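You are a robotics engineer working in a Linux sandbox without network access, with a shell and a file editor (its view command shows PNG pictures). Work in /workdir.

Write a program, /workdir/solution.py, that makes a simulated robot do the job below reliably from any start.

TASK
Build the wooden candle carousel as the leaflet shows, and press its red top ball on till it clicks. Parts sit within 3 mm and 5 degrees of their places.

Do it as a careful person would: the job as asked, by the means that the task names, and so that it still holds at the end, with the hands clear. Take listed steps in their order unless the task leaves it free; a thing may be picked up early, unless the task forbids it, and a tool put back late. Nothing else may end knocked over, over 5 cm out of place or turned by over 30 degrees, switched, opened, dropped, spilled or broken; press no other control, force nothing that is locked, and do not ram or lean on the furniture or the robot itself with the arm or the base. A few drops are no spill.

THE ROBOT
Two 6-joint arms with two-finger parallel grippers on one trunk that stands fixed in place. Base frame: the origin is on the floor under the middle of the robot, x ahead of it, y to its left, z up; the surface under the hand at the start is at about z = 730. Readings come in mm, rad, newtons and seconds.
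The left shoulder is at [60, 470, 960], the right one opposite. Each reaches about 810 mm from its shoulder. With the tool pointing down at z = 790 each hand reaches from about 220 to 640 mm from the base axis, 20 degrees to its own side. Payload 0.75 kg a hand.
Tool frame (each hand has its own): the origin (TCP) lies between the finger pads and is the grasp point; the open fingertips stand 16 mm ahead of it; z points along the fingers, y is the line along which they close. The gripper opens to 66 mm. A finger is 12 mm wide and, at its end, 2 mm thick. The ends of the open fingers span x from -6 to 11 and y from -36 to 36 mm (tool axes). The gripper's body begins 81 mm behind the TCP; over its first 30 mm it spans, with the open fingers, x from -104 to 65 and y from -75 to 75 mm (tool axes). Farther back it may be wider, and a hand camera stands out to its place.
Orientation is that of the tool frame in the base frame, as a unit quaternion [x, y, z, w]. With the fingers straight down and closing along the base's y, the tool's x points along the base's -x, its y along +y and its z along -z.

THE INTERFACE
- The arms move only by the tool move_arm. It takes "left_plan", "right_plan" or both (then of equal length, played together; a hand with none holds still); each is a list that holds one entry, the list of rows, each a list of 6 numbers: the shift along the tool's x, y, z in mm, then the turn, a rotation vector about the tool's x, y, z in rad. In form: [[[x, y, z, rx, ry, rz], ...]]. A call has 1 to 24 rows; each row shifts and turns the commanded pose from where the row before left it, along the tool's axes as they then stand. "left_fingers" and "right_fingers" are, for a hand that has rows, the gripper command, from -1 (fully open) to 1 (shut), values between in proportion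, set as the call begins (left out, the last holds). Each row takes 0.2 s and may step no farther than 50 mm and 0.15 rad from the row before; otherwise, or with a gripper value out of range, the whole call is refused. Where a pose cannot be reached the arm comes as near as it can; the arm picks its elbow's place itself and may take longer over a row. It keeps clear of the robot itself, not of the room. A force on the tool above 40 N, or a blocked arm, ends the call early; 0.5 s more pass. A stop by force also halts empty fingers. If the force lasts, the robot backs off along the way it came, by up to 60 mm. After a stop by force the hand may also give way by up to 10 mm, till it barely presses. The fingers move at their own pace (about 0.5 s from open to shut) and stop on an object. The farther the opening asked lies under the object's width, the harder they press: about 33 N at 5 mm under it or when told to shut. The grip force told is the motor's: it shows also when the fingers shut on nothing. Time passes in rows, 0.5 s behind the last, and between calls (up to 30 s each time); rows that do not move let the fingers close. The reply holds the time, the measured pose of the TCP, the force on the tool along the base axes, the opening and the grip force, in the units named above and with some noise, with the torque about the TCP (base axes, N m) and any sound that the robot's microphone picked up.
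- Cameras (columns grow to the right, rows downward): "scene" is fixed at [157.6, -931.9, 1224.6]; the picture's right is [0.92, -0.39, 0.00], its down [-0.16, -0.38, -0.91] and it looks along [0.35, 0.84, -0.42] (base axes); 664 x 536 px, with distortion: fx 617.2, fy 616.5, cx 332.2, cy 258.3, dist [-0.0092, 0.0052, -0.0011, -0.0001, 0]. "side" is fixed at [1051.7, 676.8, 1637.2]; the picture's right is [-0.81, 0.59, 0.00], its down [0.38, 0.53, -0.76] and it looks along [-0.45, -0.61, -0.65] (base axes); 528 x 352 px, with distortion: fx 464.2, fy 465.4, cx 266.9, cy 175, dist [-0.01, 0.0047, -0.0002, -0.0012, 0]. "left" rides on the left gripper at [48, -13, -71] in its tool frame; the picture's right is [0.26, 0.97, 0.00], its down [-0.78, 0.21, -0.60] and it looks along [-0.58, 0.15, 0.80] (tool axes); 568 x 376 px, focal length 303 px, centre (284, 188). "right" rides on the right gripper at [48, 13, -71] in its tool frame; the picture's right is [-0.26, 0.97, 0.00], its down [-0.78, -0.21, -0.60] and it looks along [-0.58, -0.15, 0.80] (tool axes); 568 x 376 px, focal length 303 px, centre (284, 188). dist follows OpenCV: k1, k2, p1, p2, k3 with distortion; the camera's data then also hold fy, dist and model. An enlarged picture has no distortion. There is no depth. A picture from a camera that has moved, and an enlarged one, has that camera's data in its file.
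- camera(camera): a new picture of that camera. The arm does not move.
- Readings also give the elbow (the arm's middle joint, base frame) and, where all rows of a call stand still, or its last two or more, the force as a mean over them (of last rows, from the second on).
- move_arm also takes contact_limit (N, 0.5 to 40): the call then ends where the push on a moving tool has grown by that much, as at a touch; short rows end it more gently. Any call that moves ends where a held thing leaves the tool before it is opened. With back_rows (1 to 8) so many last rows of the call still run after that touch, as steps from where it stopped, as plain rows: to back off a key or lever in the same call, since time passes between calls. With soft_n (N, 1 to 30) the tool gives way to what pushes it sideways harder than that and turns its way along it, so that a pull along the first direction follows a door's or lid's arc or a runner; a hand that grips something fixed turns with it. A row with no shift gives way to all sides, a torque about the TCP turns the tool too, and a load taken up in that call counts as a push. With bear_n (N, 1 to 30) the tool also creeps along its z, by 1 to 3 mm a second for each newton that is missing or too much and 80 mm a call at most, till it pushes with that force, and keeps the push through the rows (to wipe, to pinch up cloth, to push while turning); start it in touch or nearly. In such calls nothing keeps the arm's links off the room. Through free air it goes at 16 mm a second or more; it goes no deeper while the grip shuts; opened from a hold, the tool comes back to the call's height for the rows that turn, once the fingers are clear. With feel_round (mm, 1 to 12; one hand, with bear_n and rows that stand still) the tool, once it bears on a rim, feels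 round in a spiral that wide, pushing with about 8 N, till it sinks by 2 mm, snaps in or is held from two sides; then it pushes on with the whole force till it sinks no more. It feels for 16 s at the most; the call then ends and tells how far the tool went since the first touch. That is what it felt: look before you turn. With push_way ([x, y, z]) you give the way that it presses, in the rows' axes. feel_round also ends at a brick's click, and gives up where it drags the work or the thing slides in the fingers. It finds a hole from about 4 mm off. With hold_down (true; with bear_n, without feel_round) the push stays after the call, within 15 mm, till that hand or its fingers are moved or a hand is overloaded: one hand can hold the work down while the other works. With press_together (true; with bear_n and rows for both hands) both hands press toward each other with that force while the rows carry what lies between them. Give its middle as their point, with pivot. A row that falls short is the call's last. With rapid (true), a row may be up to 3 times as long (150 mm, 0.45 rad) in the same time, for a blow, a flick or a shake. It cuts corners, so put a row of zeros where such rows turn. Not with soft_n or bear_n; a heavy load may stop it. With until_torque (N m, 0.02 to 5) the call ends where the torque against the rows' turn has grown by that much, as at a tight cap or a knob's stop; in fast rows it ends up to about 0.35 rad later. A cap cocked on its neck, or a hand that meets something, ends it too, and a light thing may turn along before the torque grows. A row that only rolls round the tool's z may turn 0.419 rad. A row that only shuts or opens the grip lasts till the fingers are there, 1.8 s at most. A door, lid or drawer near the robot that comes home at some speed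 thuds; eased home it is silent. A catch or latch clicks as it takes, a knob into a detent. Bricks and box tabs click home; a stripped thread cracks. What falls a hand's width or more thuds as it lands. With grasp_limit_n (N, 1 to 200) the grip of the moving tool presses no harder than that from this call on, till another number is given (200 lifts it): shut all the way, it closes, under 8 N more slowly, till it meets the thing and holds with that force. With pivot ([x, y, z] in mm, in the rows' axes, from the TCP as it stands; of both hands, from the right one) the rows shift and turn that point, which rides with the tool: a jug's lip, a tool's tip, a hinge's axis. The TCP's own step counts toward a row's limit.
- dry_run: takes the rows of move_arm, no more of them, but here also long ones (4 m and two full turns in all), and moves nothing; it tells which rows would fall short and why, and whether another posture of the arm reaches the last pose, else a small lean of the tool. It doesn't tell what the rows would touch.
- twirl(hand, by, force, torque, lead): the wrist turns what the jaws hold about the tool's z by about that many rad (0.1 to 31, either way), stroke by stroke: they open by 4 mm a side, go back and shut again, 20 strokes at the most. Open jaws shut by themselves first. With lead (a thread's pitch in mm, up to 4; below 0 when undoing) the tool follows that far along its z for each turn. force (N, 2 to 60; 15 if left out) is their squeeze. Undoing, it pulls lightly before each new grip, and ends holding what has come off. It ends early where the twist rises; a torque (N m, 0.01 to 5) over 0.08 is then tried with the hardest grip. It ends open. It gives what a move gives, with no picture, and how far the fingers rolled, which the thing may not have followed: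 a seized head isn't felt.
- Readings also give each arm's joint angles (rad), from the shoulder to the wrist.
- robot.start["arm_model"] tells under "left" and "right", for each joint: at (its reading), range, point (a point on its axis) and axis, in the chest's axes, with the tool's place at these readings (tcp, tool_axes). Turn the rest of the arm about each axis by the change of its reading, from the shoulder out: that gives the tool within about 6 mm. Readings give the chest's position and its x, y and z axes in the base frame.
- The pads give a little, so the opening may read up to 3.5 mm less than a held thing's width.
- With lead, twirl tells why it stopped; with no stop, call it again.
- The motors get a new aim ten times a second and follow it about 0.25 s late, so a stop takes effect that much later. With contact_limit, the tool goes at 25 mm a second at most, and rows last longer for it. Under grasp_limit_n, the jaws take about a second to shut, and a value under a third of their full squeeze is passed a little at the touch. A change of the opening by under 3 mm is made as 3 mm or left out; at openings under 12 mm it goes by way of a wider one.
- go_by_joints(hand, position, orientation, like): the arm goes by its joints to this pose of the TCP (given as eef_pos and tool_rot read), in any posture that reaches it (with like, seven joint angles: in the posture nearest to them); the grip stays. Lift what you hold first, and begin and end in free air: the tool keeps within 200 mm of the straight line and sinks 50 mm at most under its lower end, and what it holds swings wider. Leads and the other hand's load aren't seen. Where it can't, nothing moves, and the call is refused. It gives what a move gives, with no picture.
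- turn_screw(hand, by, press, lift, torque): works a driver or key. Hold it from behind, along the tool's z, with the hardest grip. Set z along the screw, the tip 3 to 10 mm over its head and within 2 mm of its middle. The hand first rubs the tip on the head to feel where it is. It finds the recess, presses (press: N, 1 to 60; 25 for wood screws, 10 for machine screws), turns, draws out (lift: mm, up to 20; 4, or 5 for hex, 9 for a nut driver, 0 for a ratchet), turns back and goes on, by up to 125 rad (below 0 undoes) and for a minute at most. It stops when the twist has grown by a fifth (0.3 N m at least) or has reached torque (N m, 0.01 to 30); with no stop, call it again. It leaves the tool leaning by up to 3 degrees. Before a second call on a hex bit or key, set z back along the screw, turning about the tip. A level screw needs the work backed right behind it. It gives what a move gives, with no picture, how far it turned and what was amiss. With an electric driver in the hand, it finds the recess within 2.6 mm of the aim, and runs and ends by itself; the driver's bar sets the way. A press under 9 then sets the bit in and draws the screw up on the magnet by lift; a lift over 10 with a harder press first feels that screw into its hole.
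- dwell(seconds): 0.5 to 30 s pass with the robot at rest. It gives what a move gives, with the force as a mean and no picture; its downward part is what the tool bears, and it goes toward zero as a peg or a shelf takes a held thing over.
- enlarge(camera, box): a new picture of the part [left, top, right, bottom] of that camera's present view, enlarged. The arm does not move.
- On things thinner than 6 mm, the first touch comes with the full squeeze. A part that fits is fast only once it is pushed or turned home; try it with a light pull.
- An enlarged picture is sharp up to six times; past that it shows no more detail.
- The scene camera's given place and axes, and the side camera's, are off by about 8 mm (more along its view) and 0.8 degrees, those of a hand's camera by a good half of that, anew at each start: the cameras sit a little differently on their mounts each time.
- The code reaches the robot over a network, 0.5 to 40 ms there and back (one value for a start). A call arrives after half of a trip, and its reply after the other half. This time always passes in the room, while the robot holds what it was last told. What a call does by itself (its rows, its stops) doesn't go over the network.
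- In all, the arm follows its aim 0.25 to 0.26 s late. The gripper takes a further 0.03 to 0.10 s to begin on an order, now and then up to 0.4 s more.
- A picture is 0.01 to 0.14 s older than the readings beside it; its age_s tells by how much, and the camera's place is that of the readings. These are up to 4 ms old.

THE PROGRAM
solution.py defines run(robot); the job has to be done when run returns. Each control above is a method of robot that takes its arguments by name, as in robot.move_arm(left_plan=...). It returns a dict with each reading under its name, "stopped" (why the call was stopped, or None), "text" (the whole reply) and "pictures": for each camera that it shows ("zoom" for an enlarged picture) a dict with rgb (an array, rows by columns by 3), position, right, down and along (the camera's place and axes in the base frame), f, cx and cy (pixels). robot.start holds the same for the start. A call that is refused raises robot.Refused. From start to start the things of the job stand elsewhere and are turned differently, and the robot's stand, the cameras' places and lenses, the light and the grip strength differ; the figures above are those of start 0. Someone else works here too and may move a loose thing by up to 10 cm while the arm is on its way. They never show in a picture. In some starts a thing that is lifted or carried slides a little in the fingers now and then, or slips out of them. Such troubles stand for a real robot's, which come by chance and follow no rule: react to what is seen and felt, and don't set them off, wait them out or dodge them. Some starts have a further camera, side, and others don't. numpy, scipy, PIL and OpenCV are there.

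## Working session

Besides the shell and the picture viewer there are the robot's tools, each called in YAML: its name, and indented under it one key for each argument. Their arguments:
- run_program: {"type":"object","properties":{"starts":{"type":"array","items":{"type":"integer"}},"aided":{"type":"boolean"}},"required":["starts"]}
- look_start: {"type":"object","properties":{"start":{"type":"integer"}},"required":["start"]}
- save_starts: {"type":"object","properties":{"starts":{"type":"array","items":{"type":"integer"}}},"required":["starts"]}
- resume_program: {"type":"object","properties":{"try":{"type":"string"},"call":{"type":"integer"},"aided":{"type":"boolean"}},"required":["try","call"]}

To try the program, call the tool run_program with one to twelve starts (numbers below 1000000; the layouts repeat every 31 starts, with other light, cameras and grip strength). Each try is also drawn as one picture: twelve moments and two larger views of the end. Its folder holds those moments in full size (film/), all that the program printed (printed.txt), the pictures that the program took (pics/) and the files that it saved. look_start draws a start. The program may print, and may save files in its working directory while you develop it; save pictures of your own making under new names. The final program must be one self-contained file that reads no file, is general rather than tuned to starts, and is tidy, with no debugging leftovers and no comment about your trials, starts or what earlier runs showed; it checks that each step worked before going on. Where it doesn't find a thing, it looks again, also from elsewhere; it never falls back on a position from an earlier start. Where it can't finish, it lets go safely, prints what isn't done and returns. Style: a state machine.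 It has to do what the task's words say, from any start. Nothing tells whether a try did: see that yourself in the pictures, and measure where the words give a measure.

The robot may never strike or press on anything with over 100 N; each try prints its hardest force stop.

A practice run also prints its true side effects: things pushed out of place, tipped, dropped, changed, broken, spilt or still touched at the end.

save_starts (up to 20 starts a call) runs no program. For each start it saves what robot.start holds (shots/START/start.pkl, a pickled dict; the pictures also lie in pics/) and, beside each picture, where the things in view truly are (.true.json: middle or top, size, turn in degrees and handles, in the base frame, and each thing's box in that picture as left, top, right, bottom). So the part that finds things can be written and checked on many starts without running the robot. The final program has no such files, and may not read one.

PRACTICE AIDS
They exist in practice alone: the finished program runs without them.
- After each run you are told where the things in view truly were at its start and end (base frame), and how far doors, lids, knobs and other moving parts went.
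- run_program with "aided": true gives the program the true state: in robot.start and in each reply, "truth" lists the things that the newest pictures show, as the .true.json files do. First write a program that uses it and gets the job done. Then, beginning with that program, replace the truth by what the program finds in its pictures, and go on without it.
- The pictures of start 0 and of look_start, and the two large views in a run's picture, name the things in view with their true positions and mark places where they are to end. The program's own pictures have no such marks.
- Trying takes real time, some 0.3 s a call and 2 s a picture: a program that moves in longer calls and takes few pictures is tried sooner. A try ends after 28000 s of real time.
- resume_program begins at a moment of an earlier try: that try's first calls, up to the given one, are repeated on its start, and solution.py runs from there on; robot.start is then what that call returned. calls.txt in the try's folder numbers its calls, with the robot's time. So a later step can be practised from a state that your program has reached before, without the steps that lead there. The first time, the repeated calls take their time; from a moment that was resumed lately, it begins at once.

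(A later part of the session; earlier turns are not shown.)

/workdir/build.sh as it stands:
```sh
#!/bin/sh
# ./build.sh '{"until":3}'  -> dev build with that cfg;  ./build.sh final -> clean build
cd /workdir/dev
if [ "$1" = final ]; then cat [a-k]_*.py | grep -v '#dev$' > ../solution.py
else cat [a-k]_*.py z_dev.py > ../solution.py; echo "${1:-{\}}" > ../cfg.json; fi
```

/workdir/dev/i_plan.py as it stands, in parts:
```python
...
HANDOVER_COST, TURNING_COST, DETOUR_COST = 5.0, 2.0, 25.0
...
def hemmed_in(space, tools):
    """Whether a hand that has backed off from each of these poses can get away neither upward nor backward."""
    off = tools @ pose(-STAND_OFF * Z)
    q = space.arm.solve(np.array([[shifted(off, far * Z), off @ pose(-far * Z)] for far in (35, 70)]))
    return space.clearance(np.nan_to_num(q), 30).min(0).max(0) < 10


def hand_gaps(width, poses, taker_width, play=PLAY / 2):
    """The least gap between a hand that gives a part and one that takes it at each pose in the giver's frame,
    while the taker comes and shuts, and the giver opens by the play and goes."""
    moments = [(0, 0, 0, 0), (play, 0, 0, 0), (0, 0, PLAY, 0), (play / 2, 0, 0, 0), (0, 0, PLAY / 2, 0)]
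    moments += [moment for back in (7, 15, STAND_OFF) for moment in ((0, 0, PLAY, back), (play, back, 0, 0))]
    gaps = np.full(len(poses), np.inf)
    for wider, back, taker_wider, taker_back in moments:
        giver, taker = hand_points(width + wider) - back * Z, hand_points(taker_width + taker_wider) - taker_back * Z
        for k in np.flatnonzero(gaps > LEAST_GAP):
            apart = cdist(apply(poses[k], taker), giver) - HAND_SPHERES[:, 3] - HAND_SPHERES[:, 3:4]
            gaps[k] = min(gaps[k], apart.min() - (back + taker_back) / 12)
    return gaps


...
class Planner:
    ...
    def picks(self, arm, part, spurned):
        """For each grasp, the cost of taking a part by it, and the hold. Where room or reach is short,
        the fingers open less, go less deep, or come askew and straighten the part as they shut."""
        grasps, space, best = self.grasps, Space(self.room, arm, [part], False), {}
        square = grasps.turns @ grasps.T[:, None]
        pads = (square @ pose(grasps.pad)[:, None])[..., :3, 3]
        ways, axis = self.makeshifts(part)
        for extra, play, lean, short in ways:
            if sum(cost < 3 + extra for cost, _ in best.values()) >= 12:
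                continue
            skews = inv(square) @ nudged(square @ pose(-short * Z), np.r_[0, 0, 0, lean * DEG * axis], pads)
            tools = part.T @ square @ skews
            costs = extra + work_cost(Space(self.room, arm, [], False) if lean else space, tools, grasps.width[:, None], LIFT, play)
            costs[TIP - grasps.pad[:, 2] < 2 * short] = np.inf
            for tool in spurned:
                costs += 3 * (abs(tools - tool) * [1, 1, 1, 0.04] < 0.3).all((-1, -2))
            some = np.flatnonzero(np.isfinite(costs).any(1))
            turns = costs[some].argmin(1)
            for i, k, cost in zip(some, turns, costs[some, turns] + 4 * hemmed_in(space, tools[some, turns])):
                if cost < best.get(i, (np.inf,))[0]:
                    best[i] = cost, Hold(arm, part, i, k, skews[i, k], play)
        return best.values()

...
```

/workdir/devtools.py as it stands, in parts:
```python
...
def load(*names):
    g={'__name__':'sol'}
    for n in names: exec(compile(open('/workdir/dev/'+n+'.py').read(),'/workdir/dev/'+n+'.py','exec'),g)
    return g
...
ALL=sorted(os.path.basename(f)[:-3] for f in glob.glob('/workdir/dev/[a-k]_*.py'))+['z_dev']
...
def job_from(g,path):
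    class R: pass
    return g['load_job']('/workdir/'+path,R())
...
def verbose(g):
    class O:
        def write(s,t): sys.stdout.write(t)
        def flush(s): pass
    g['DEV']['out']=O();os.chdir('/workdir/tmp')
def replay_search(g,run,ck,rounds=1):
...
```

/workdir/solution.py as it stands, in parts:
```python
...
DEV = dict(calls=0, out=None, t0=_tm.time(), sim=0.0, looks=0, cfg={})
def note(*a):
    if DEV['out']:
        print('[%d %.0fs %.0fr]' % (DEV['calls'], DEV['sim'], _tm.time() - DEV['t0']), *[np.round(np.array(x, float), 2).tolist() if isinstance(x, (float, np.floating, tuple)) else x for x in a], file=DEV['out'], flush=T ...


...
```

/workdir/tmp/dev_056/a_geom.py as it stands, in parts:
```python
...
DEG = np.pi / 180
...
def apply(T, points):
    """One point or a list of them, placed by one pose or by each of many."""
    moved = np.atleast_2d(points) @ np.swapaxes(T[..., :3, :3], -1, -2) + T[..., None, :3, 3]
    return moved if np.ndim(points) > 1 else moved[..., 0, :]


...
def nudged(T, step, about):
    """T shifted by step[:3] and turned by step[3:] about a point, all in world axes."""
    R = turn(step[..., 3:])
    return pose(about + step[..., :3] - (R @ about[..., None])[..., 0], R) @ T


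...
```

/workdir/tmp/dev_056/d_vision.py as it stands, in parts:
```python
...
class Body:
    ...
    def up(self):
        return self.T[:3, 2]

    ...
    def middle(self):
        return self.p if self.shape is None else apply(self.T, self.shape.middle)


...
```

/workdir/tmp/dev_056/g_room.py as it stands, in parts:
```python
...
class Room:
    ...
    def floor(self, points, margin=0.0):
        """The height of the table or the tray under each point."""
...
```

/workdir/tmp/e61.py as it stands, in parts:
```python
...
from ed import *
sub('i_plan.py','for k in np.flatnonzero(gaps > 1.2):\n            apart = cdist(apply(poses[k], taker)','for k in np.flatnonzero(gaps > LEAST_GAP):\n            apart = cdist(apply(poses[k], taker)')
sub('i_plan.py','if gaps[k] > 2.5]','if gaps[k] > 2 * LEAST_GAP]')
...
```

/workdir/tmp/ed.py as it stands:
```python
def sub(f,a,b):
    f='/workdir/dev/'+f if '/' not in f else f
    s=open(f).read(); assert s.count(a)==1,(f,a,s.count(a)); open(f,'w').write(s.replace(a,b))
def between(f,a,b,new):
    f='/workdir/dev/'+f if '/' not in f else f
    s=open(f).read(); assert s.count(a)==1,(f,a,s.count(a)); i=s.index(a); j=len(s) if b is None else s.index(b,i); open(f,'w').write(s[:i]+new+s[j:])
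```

resume_program:
  try: "056_start51"
  call: 1002

```text
start 51: the program ran to its end; ended at 3356 s after 1402 calls; force stops 0; side effects: none; picture: runs/058_start51/film.png
truly, at the start (base frame, mm): carousel base middle [485.0, -150.0, 744.0], turned -90.0 degrees; carousel turntable middle [662.0, -425.0, 820.0], turned -101.0 degrees; little fir tree middle [516.0, 56.0, 767.0], turned -91.0 degrees; turned post middle [420.0, -322.0, 811.0], turned -90.0 degrees; small red candle middle [355.0, -322.0, 773.0], turned -90.0 degrees; little fir tree middle [332.0, 50.0, 767.0], turned 153.0 degrees; turned post middle [420.0, -402.0, 811.0], turned -90.0 degrees; small red candle middle [355.0, -402.0, 773.0], turned -90.0 degrees; little fir tree middle [576.0, 28.0, 767.0], turned -91.0 degrees; turned post middle [420.0, -482.0, 811.0], turned -90.0 degrees; small red candle middle [355.0, -482.0, 773.0], turned -90.0 degrees; three-armed top frame middle [542.0, -350.0, 751.0], turned -90.0 degrees; vane hub middle [332.0, -8.0, 747.0], turned -102.0 degrees; wooden vane middle [310.0, 136.0, 738.0], turned -97.0 degrees; wooden vane middle [404.0, 161.0, 756.0], turned -91.0 degrees; wooden vane middle [450.0, 160.0, 756.0], turned -91.0 degrees
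truly, at the end (base frame, mm): carousel base middle [521.0, -177.0, 744.0], turned -95.0 degrees; carousel turntable middle [521.0, -177.0, 838.0], turned 19.0 degrees; little fir tree middle [530.0, -201.0, 795.0], turned 162.0 degrees; turned post middle [496.0, -124.0, 821.0], turned 91.0 degrees; small red candle middle [358.0, -325.0, 773.0], turned -90.0 degrees; little fir tree middle [448.0, -347.0, 747.0], turned -30.0 degrees; turned post middle [488.0, -224.0, 820.0], turned -119.0 degrees; small red candle middle [482.0, 69.0, 773.0], turned -72.0 degrees; little fir tree middle [495.0, -172.0, 795.0], turned -114.0 degrees; turned post middle [579.0, -182.0, 820.0], turned -89.0 degrees; small red candle middle [334.0, -67.0, 737.0], turned 151.0 degrees; three-armed top frame middle [535.0, -178.0, 888.0], turned -95.0 degrees; vane hub middle [332.0, -8.0, 747.0], turned -102.0 degrees; wooden vane middle [310.0, 136.0, 738.0], turned -98.0 degrees; wooden vane middle [404.0, 160.0, 756.0], turned -91.0 degrees; wooden vane middle [450.0, 160.0, 756.0], turned -91.0 degrees
Stopped, as the tree had to be laid down. Not done: a tree, a candle, a candle, a candle, a hub, a vane, a vane, a vane, a vane, a vane, a vane, a ball, the ball's click
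```

```bash
cd /workdir; grep "joints\|=====\|SETBACK\|EV \|plan \|carry \|gap\|width\|at grasp\|follow\|missing\|mount\|camera\|said\|built\|narrow" runs/058_start51/log.txt | grep -v "===== \(choose\|recover\)" | cut -c1-150 | head -150
```

```text
[0 0s 4r] joints [-0.033, -0.555, 0.0, 1.665, 0.049, 1.497, -0.045] [-0.026, -0.597, 0.0, 1.621, 0.017, 1.506, -0.021]
[0 0s 4r] ===== survey
[2 1228s 5r] said left ['stops so far: 3, the hardest at 40 N']
[4 1229s 6r] said left ['stops so far: 3, the hardest at 40 N']
[5 1229s 7r] mount 0.89 1 [ 0.4 -0.4 10.2]
[6 1230s 7r] said left ['stops so far: 3, the hardest at 40 N']
[8 1231s 8r] said right ['stops so far: 3, the hardest at 40 N']
[10 1233s 10r] said right ['stops so far: 3, the hardest at 40 N']
[11 1233s 10r] mount 0.97 1 [-1.2  0.2 -4.6]
[12 1234s 11r] said right ['stops so far: 3, the hardest at 40 N']
[14 1234s 15r] camera scene 0.66
[15 1234s 16r] camera side 0.75
[21 1234s 20r] ===== search
[22 1238s 21r] said left ['stops so far: 3, the hardest at 40 N']
[23 1239s 21r] said right ['stops so far: 3, the hardest at 40 N']
[25 1239s 22r] follow base 0.68 [-0.0, 0.0, 0.0, 0.0, 0.0, 0.0]
[27 1239s 23r] follow stand tray 0.82 [0.0, 0.0, -0.0, 0.0, 0.0, 0.0]
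[29 1239s 24r] follow rack tray 0.73 [0.0, 0.0, 0.0, 0.0, 0.0, -0.0]
[36 1244s 30r] said left ['stops so far: 3, the hardest at 40 N']
[41 1253s 37r] said left ['stops so far: 3, the hardest at 40 N']
[46 1259s 42r] said left ['stops so far: 3, the hardest at 40 N']
[51 1266s 48r] said left ['stops so far: 3, the hardest at 40 N']
[55 1272s 54r] said left ['stops so far: 3, the hardest at 40 N']
[56 1274s 55r] said right ['stops so far: 3, the hardest at 40 N']
[61 1281s 60r] said right ['stops so far: 3, the hardest at 40 N']
[66 1286s 64r] said right ['stops so far: 3, the hardest at 40 N']
[71 1291s 69r] said right ['stops so far: 3, the hardest at 40 N']
[76 1299s 74r] said right ['stops so far: 3, the hardest at 40 N']
[76 1299s 102r] missing ['tree']
[77 1331s 118r] said left ['stops so far: 3, the hardest at 40 N']
[78 1332s 119r] said left ['stops so far: 3, the hardest at 40 N']
[83 1338s 123r] said left ['stops so far: 3, the hardest at 40 N']
[88 1344s 128r] said left ['stops so far: 3, the hardest at 40 N']
[93 1350s 133r] said left ['stops so far: 3, the hardest at 40 N']
[98 1358s 140r] said left ['stops so far: 3, the hardest at 40 N']
[99 1361s 141r] said left ['stops so far: 3, the hardest at 40 N']
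[100 1366s 144r] said right ['stops so far: 3, the hardest at 40 N']
[105 1372s 148r] said right ['stops so far: 3, the hardest at 40 N']
[110 1378s 153r] said right ['stops so far: 3, the hardest at 40 N']
[115 1384s 157r] said right ['stops so far: 3, the hardest at 40 N']
[120 1392s 164r] said right ['stops so far: 3, the hardest at 40 N']
[121 1395s 166r] said right ['stops so far: 3, the hardest at 40 N']
[121 1395s 173r] missing []
[121 1395s 178r] plan tree 11.11 right -75 -60.0 [0.0, 12.0, 1.0]
[121 1395s 178r] ===== fetch
[122 1413s 189r] said right ['stops so far: 3, the hardest at 40 N']
[128 1417s 194r] said right ['stops so far: 3, the hardest at 40 N']
[129 1419s 195r] said right ['stops so far: 3, the hardest at 40 N']
[129 1419s 195r] at grasp [0.3, 0.4, -0.1, 0.1, -0.0, -0.1]
[130 1420s 198r] said right ['stops so far: 3, the hardest at 40 N']
[130 1420s 198r] width 17.7 of 18.0
[131 1422s 201r] said right ['stops so far: 3, the hardest at 40 N']
[135 1425s 205r] said right ['stops so far: 3, the hardest at 40 N']
[135 1425s 205r] ===== carry
[135 1425s 206r] carry 2.61 2.61 None
[135 1425s 206r] ===== fit
[136 1427s 208r] said right ['stops so far: 3, the hardest at 40 N']
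[137 1433s 214r] said left ['stops so far: 3, the hardest at 40 N']
[145 1438s 223r] said right ['stops so far: 3, the hardest at 40 N']
[147 1440s 225r] said right ['stops so far: 3, the hardest at 40 N']
[149 1442s 226r] said right ['stops so far: 3, the hardest at 40 N']
[151 1444s 228r] said right ['stops so far: 3, the hardest at 40 N']
[153 1445s 229r] said right ['stops so far: 3, the hardest at 40 N']
[161 1450s 237r] said right ['stops so far: 3, the hardest at 40 N']
[163 1452s 239r] said right ['stops so far: 3, the hardest at 40 N']
[165 1454s 243r] said right ['stops so far: 3, the hardest at 40 N']
[173 1461s 259r] said right ['stops so far: 3, the hardest at 40 N']
[175 1462s 262r] said right ['stops so far: 3, the hardest at 40 N']
[177 1464s 264r] said right ['stops so far: 3, the hardest at 40 N']
[179 1466s 269r] said right ['stops so far: 3, the hardest at 40 N']
[181 1468s 272r] said right ['stops so far: 3, the hardest at 40 N']
[189 1474s 288r] said right ['stops so far: 3, the hardest at 40 N']
[191 1476s 290r] said right ['stops so far: 3, the hardest at 40 N']
[193 1478s 292r] said right ['stops so far: 3, the hardest at 40 N']
[195 1479s 294r] said right ['stops so far: 3, the hardest at 40 N']
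[197 1481s 297r] said right ['stops so far: 3, the hardest at 40 N']
[205 1490s 320r] said right ['stops so far: 3, the hardest at 40 N']
[207 1492s 322r] said right ['stops so far: 3, the hardest at 40 N']
[209 1494s 323r] said right ['stops so far: 3, the hardest at 40 N']
[217 1499s 331r] said right ['stops so far: 3, the hardest at 40 N']
[219 1501s 333r] said right ['stops so far: 3, the hardest at 40 N']
[228 1509s 352r] said right ['stops so far: 3, the hardest at 40 N']
[230 1511s 354r] said right ['stops so far: 3, the hardest at 40 N']
[232 1512s 356r] said right ['stops so far: 3, the hardest at 40 N']
[234 1514s 357r] said right ['stops so far: 3, the hardest at 40 N']
[236 1516s 360r] said right ['stops so far: 3, the hardest at 40 N']
[244 1523s 377r] said right ['stops so far: 3, the hardest at 40 N']
[246 1525s 380r] said right ['stops so far: 3, the hardest at 40 N']
[248 1527s 381r] said right ['stops so far: 3, the hardest at 40 N']
[250 1528s 383r] said right ['stops so far: 3, the hardest at 40 N']
[252 1530s 386r] said right ['stops so far: 3, the hardest at 40 N']
[255 1533s 390r] said right ['stops so far: 3, the hardest at 40 N']
[263 1542s 413r] said right ['stops so far: 3, the hardest at 40 N']
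[265 1544s 415r] said right ['stops so far: 3, the hardest at 40 N']
[272 1549s 423r] said right ['stops so far: 3, the hardest at 40 N']
[274 1551s 424r] said right ['stops so far: 3, the hardest at 40 N']
[276 1552s 426r] said right ['stops so far: 3, the hardest at 40 N']
[283 1558s 434r] said right ['stops so far: 3, the hardest at 40 N']
[284 1560s 435r] said right ['stops so far: 3, the hardest at 40 N']
[290 1560s 440r] built [0.2, 0.5, -0.0, 0.4, -0.2, 1.8] True
[290 1560s 443r] plan tree 5.24 right -60 120.0 [0.0, 12.0, 1.0]
[290 1560s 444r] ===== fetch
[291 1573s 452r] said left ['stops so far: 3, the hardest at 40 N']
[291 1573s 455r] narrow way 5
[292 1582s 460r] said right ['stops so far: 3, the hardest at 40 N']
[293 1587s 464r] said right ['stops so far: 3, the hardest at 40 N']
[294 1592s 466r] said right ['stops so far: 3, the hardest at 40 N']
[300 1598s 474r] said right ['stops so far: 3, the hardest at 40 N']
[301 1600s 475r] said right ['stops so far: 3, the hardest at 40 N']
[301 1600s 475r] at grasp [0.2, -0.2, -0.5, 0.1, -0.3, 0.1]
[302 1601s 479r] said right ['stops so far: 3, the hardest at 40 N']
[302 1601s 479r] width 20.1 of 20.2
[303 1603s 482r] said right ['stops so far: 3, the hardest at 40 N']
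[307 1606s 487r] said right ['stops so far: 3, the hardest at 40 N']
[307 1606s 487r] ===== carry
[307 1606s 487r] carry 2.59 2.59 None
[307 1606s 487r] ===== fit
[308 1608s 489r] said right ['stops so far: 3, the hardest at 40 N']
[309 1613s 494r] said left ['stops so far: 3, the hardest at 40 N']
[317 1619s 503r] said right ['stops so far: 3, the hardest at 40 N']
[320 1622s 506r] said right ['stops so far: 3, the hardest at 40 N']
[328 1627s 514r] said right ['stops so far: 3, the hardest at 40 N']
[336 1632s 530r] said right ['stops so far: 3, the hardest at 40 N']
[344 1638s 540r] said right ['stops so far: 3, the hardest at 40 N']
[345 1640s 541r] said right ['stops so far: 3, the hardest at 40 N']
[352 1642s 548r] built [-0.9, -0.3, 0.2, 0.0, 0.1, 0.4] True
[352 1642s 549r] plan tree inf None None 0.0 None
[352 1642s 549r] SETBACK no way to take the tree
[354 1648s 553r] ===== search
[355 1653s 556r] said left ['stops so far: 3, the hardest at 40 N']
[356 1658s 559r] said right ['stops so far: 3, the hardest at 40 N']
[358 1658s 560r] follow base 0.84 [0.0, 0.0, 0.0, 0.0, -0.0, 0.0]
[360 1658s 561r] follow stand tray 0.94 [0.0, 0.0, -0.0, 0.0, -0.0, 0.0]
[362 1658s 563r] follow rack tray 0.91 [0.0, -0.0, -0.0, 0.0, 0.0, 0.0]
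[369 1664s 569r] said left ['stops so far: 3, the hardest at 40 N']
[374 1672s 575r] said left ['stops so far: 3, the hardest at 40 N']
[378 1676s 579r] said left ['stops so far: 3, the hardest at 40 N']
[383 1684s 587r] said left ['stops so far: 3, the hardest at 40 N']
[388 1692s 593r] said left ['stops so far: 3, the hardest at 40 N']
[389 1695s 596r] said right ['stops so far: 3, the hardest at 40 N']
[394 1701s 601r] said right ['stops so far: 3, the hardest at 40 N']
[399 1707s 605r] said right ['stops so far: 3, the hardest at 40 N']
[403 1711s 609r] said right ['stops so far: 3, the hardest at 40 N']
[408 1719s 616r] said right ['stops so far: 3, the hardest at 40 N']
[408 1719s 621r] missing []
[408 1719s 675r] plan candle 10.43 left -60 0.0 [-35.46, 24.0, 0.17]
[408 1719s 675r] ===== fetch
[409 1753s 694r] said left ['stops so far: 3, the hardest at 40 N']
[416 1758s 700r] said left ['stops so far: 3, the hardest at 40 N']
[417 1760s 701r] said left ['stops so far: 3, the hardest at 40 N']
```

```bash
cd /workdir && grep "=====\|SETBACK\|EV \|plan \|carry \|gap\|width\|at grasp\|follow base\|missing\|said\|built\|narrow" runs/058_start51/log.txt | grep -v "===== \(choose\|recover\|fetch\|carry\|search\)\|said [a-z]* \['stops so far[^']*'\]" | awk -F'[[ ]' '$2>=408' | cut -c1-150 | head -120
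```

```text
[408 1719s 621r] missing []
[408 1719s 675r] plan candle 10.43 left -60 0.0 [-35.46, 24.0, 0.17]
[417 1760s 701r] at grasp [-0.5, 0.4, 0.8, 0.2, -0.2, -0.0]
[418 1761s 705r] width 12.4 of 13.9
[426 1764s 717r] follow base 0.77 [22.5, -35.6, -0.1, -0.0, -0.0, -8.7]
[426 1764s 717r] SETBACK the base is no longer where it was
[430 1770s 722r] follow base 0.82 [0.0, 0.0, 0.0, 0.0, -0.0, -0.0]
[435 1772s 745r] carry inf 25.0 None
[435 1772s 745r] ===== put_aside
[445 1810s 783r] SETBACK the candle had to be laid down
[450 1816s 788r] follow base 0.8 [-0.0, 0.0, 0.0, 0.0, 0.0, 0.0]
[501 1886s 872r] missing ['tree', 'tree']
[542 1979s 965r] missing []
[542 1979s 969r] plan tree 3.26 right -60 0.0 [0.0, 12.0, -0.22]
[550 2016s 991r] at grasp [0.1, -0.3, -0.4, -0.2, -0.1, 0.1]
[551 2017s 993r] width 20.1 of 20.2
[557 2022s 999r] carry 1.92 1.92 None
[557 2022s 999r] ===== fit
[599 2061s 1057r] built [-0.2, -0.4, 0.1, -0.0, 0.1, -1.3] True
[599 2061s 1059r] plan tree 12.25 right 65 120.0 [-23.45, 17.0, -0.19]
[608 2074s 1070r] at grasp [-0.2, -0.3, -0.1, 0.0, -0.0, -0.2]
[609 2076s 1073r] width 20.1 of 20.2
[616 2080s 1083r] SETBACK the tree is not in the right hand as it should be
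[621 2088s 1093r] follow base 0.76 [6.5, 4.8, -0.0, 0.0, -0.0, 3.6]
[621 2088s 1093r] ===== put_aside
[633 2111s 1118r] SETBACK the tree had to be laid down
[639 2122s 1126r] follow base 0.85 [-0.0, 0.0, 0.0, 0.0, 0.0, -0.0]
[696 2209s 1209r] missing []
[696 2209s 1213r] plan tree 17.09 right -80 120.0 [23.2, 17.0, -0.2]
[696 2209s 1213r] ===== turn
[709 2236s 1235r] at grasp [0.2, 1.1, 0.2, -0.1, -0.0, 0.2]
[710 2237s 1238r] width 8.4 of 10.0
[718 2243s 1251r] EV turned 20.0 [np.float64(-5.92371625160634)]
[718 2243s 1254r] plan tree 16.08 right -80 120.0 [23.2, 17.0, -0.2]
[718 2243s 1256r] narrow way 6
[727 2263s 1273r] at grasp [0.5, 0.1, 0.3, 0.2, -0.0, -0.2]
[728 2265s 1274r] width 20.1 of 20.2
[734 2270s 1282r] carry inf 25.0 None
[734 2270s 1282r] ===== put_aside
[745 2291s 1307r] SETBACK the tree had to be laid down
[750 2297s 1313r] follow base 0.83 [0.0, -0.0, 0.0, -0.0, 0.0, 0.0]
[806 2378s 1398r] missing []
[806 2378s 1400r] plan tree 12.35 right -75 120.0 [-0.0, 9.0, -0.19]
[818 2408s 1420r] at grasp [-1.0, -0.0, 0.5, -0.1, 0.1, -0.4]
[819 2409s 1422r] width 20.1 of 20.2
[826 2414s 1429r] carry inf 25.0 None
[826 2414s 1429r] ===== put_aside
[836 2428s 1447r] SETBACK the tree had to be laid down
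[841 2434s 1451r] follow base 0.83 [-0.0, 0.0, 0.0, -0.0, 0.0, 0.0]
[892 2499s 1525r] missing []
[892 2499s 1528r] plan tree 15.12 right -75 120.0 [0.0, 12.0, -0.19]
[901 2529s 1547r] at grasp [0.3, -0.1, -0.1, 0.1, -0.1, -0.3]
[902 2530s 1548r] width 20.1 of 20.2
[909 2535s 1556r] carry inf 25.0 None
[909 2535s 1556r] ===== put_aside
[919 2549s 1573r] SETBACK the tree had to be laid down
[924 2555s 1578r] follow base 0.83 [0.0, 0.0, 0.0, -0.0, 0.0, 0.0]
[981 2637s 1665r] missing ['tree']
[1026 2735s 1757r] missing []
[1026 2735s 1760r] plan tree 20.58 right -75 120.0 [0.0, 12.0, -0.19]
[1035 2766s 1781r] at grasp [0.2, 0.6, 0.5, 0.0, -0.1, -0.0]
[1036 2768s 1783r] width 20.1 of 20.2
[1043 2773s 1790r] carry inf 25.0 None
[1043 2773s 1790r] ===== put_aside
[1053 2786s 1808r] SETBACK the tree had to be laid down
[1058 2792s 1813r] follow base 0.83 [0.0, 0.0, 0.0, 0.0, 0.0, 0.0]
[1112 2865s 1895r] missing ['tree']
[1156 2955s 1985r] missing []
[1156 2955s 1987r] plan tree 18.51 right -75 120.0 [-0.0, 9.0, -0.17]
[1165 2986s 2009r] at grasp [0.3, -0.2, -0.4, -0.1, 0.1, 0.4]
[1166 2987s 2010r] width 20.1 of 20.2
[1173 2992s 2018r] carry inf 25.0 None
[1173 2992s 2018r] ===== put_aside
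[1183 3006s 2037r] SETBACK the tree had to be laid down
[1189 3013s 2043r] follow base 0.83 [0.0, -0.0, 0.0, 0.0, 0.0, 0.0]
[1240 3082s 2122r] missing ['tree']
[1283 3174s 2211r] missing []
[1283 3174s 2214r] plan tree 16.12 right -79 120.0 [-23.35, 19.0, -0.18]
[1293 3206s 2236r] at grasp [0.1, -0.1, -0.4, 0.0, -0.2, 0.1]
[1294 3207s 2237r] width 20.1 of 20.2
[1301 3212s 2245r] carry inf 25.0 None
[1301 3212s 2245r] ===== put_aside
[1310 3226s 2262r] SETBACK the tree had to be laid down
[1316 3233s 2268r] follow base 0.83 [-0.0, 0.0, 0.0, -0.0, -0.0, -0.0]
[1370 3304s 2343r] missing []
[1370 3304s 2346r] plan tree 18.09 right -78 120.0 [-23.54, 19.0, -0.17]
[1379 3330s 2364r] at grasp [-0.4, 0.2, -0.6, 0.2, -0.1, 0.1]
[1380 3332s 2365r] width 20.1 of 20.2
[1387 3337s 2373r] carry inf 25.0 None
[1387 3337s 2373r] ===== put_aside
[1396 3351s 2389r] SETBACK the tree had to be laid down
[1396 3351s 2389r] ===== give_up
```

```bash
cd /workdir && grep -n "def nudged" -A8 dev/a_geom.py; cat > tmp/e63.py <<'E'
import sys; sys.path.insert(0,'/workdir/tmp')
from ed import *
sub('i_plan.py','''def hand_gaps(width,''','''def shoves(space, part, swung, pivots):
    """Whether a lying part meets something as it swings by a turn about each of the pivots, both in its own frame."""
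    poses = np.array([nudged(np.eye(4), np.r_[0, 0, 0, share * swung] + 0 * pivots[:, :1], pivots) for share in (0.5, 1)])
    points = apply(part.T @ poses, part.shape.skin[::2])
    sunk = space.room.floor(points.reshape(-1, 3), -2).reshape(points.shape[:-1]) - points[..., 2]
    return ((space.cloud.query(points, distance_upper_bound=2)[0] < 1.5) | (sunk > 2)).any((0, 2))


def hand_gaps(width,''')
sub('i_plan.py','''            for i, k, cost in zip(some, turns, costs[some, turns] + 4 * hemmed_in(space, tools[some, turns])):
''','''            costs = costs[some, turns] + 4 * hemmed_in(space, tools[some, turns])
            if lean and self.kind != "vane":
                costs += DETOUR_COST * shoves(space, part, lean * DEG * axis, pads[some, turns])
            for i, k, cost in zip(some, turns, costs):
''')
E
./py tmp/e63.py; cat > tmp/p15.py <<'E'
import sys; sys.path.insert(0,'/workdir')
from devtools import *
g=load(*ALL)
def show(h): return '%s%d z%d lean %d play %d'%(h.arm.hand[0],g['tilt_of'](h),g['apply'](h.T,h.pad)[2],np.degrees(np.arcsin(h.T[2,1])),h.opened-h.width)
for f in sys.argv[1:]:
    job=job_from(g,f); room=job.room; kind=job.plan.part.name; t=time.time()
    P=g['Planner'](room,kind,True); print(f,'was',show(job.plan))
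    for p in [p for p in room.parts if p.name==kind and not p.place and abs(p.up[2])<.6]:
        print(p.middle.round(),p.up.round(2))
        for arm in room.arms:
            r=sorted(P.picks(arm,p,[]),key=lambda x:x[0])
            print('  ',len(r),[('%.1f'%c,show(h),'%.1f'%P.final[arm][h.index]) for c,h in r[:4]],flush=True)
    print('%.0fs'%(time.time()-t))
E
./py tmp/p15.py runs/058_start51/ck0408_fetch.pkl > tmp/a.txt 2>&1 & ./py tmp/p15.py runs/055_start1001/ck0793_fetch.pkl runs/058_start51/ck0599_fetch.pkl runs/055_start1001/ck0487_fetch.pkl; wait; cat tmp/a.txt
```

```text
65:def nudged(T, step, about):
66-    """T shifted by step[:3] and turned by step[3:] about a point, all in world axes."""
67-    R = turn(step[..., 3:])
68-    return pose(about + step[..., :3] - (R @ about[..., None])[..., 0], R) @ T
69-
70-
71-def step_between(A, B, about):
72-    """The step for which nudged(A, step, about) is B."""
73-    D = B @ inv(A)
runs/055_start1001/ck0793_fetch.pkl was r88 z126 lean 35 play 24
[ 434. -329.  745.] [-0.06  1.   -0.  ]
   0 []
   24 [('2.8', 'r-90 z72 lean 0 play 12', 'inf'), ('3.1', 'r90 z72 lean 0 play 12', 'inf'), ('4.9', 'r-105 z72 lean 0 play 12', 'inf'), ('5.0', 'r75 z72 lean 0 play 12', '6.0')]
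7s
runs/058_start51/ck0599_fetch.pkl was r65 z24 lean -23 play 17
[ 563. -241.  755.] [ 0.42 -0.89 -0.19]
   0 []
   5 [('8.0', 'r-75 z35 lean 0 play 9', '5.5'), ('8.1', 'r60 z24 lean 0 play 9', '4.5'), ('13.3', 'r60 z36 lean 0 play 9', '4.9'), ('14.6', 'r-60 z36 lean 0 play 9', '5.0')]
2s
runs/055_start1001/ck0487_fetch.pkl was r-79 z24 lean 23 play 17
[299. -95. 739.] [ 0.73 -0.65 -0.18]
   10 [('4.6', 'l-120 z23 lean 0 play 12', 'inf'), ('5.7', 'l120 z22 lean 0 play 9', 'inf'), ('6.0', 'l-135 z23 lean 0 play 12', 'inf'), ('7.0', 'l-120 z33 lean 0 play 9', 'inf')]
   21 [('2.6', 'r105 z23 lean 0 play 12', 'inf'), ('2.8', 'r-105 z23 lean 0 play 12', 'inf'), ('3.2', 'r-90 z23 lean 0 play 12', 'inf'), ('3.4', 'r90 z23 lean 0 play 12', 'inf')]
5s
runs/058_start51/ck0408_fetch.pkl was l-60 z56 lean -35 play 24
[451. -57. 743.] [0.66 0.73 0.17]
   51 [('8.2', 'l82 z56 lean 0 play 6', 'inf'), ('8.6', 'l-75 z56 lean 0 play 6', '3.5'), ('8.6', 'l-82 z56 lean 0 play 6', '5.4'), ('9.1', 'l75 z56 lean 0 play 6', 'inf')]
   13 [('12.3', 'r-90 z56 lean 0 play 6', 'inf'), ('33.1', 'r-86 z31 lean -34 play 24', 'inf'), ('33.5', 'r80 z31 lean 23 play 19', 'inf'), ('36.3', 'r-86 z32 lean -34 play 22', 'inf')]
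[331. -81. 737.] [-0.49 -0.87  0.  ]
   11 [('5.8', 'l90 z31 lean 0 play 11', 'inf'), ('6.6', 'l-90 z31 lean 0 play 11', 'inf'), ('8.2', 'l90 z49 lean 0 play 6', 'inf'), ('8.9', 'l-90 z50 lean 0 play 6', 'inf')]
   32 [('2.4', 'r90 z56 lean 0 play 11', 'inf'), ('2.4', 'r90 z49 lean 0 play 11', 'inf'), ('2.4', 'r90 z31 lean 0 play 11', 'inf'), ('3.0', 'r82 z56 lean 0 play 11', 'inf')]
39s
```

```bash
cd /workdir && cat > tmp/e64.py <<'E'
import sys; sys.path.insert(0,'/workdir/tmp')
from ed import *
sub('i_plan.py',' + 0 * pivots[:, :1], pivots)',', pivots)')
E
./py tmp/e64.py; ./py tmp/p15.py runs/058_start51/ck0599_fetch.pkl; ls -d runs/*_start* | sed 's/_start.*//' | uniq -c | sort -rn | head -4; for r in $(ls -d runs/*_start* | sed 's/_start.*//' | uniq -c | sort -rn | head -2 | awk '{print $2}') runs/056; do for d in ${r}_start*; do echo $d $(find $d -type f -printf '%TH:%TM:%.2TS\n' | sort | sed -n '1p;3p;$p'); done; done; ./build.sh final; ./py -c "import solution"; grep -c "note(\|DEV\|cfg" solution.py; cp solution.py tmp/final_059.py
```

```text
runs/058_start51/ck0599_fetch.pkl was r65 z24 lean -23 play 17
[ 563. -241.  755.] [ 0.42 -0.89 -0.19]
   0 []
   5 [('8.0', 'r-75 z35 lean 0 play 9', '5.5'), ('8.1', 'r60 z24 lean 0 play 9', '4.5'), ('13.3', 'r60 z36 lean 0 play 9', '4.9'), ('14.6', 'r-60 z36 lean 0 play 9', '5.0')]
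2s
     12 runs/013
      6 runs/056
      6 runs/051
      6 runs/050
runs/013_start0 00:00:00 10:44:22 10:45:32
runs/013_start12 00:00:00 10:43:52 10:45:10
runs/013_start14 00:00:00 10:44:23 10:45:31
runs/013_start15 00:00:00 10:43:25 10:44:36
runs/013_start17 00:00:00 10:43:52 10:45:04
runs/013_start18 00:00:00 10:43:25 10:44:37
runs/013_start19 00:00:00 10:43:24 10:44:30
runs/013_start2 00:00:00 10:44:23 10:45:29
runs/013_start5 00:00:00 10:43:52 10:45:05
runs/013_start7 00:00:00 10:44:23 10:45:31
runs/013_start8 00:00:00 10:43:24 10:44:35
runs/013_start9 00:00:00 10:43:52 10:45:04
runs/056_start124 00:00:00 00:00:00 11:28:59
runs/056_start47 00:00:00 00:00:00 11:27:14
runs/056_start51 00:00:00 00:00:00 11:06:11
runs/056_start63 00:00:00 00:00:00 11:31:52
runs/056_start65 00:00:00 00:00:00 11:34:11
runs/056_start70 00:00:00 00:00:00 11:34:42
runs/056_start124 00:00:00 00:00:00 11:28:59
runs/056_start47 00:00:00 00:00:00 11:27:14
runs/056_start51 00:00:00 00:00:00 11:06:11
runs/056_start63 00:00:00 00:00:00 11:31:52
runs/056_start65 00:00:00 00:00:00 11:34:11
runs/056_start70 00:00:00 00:00:00 11:34:42
0
```

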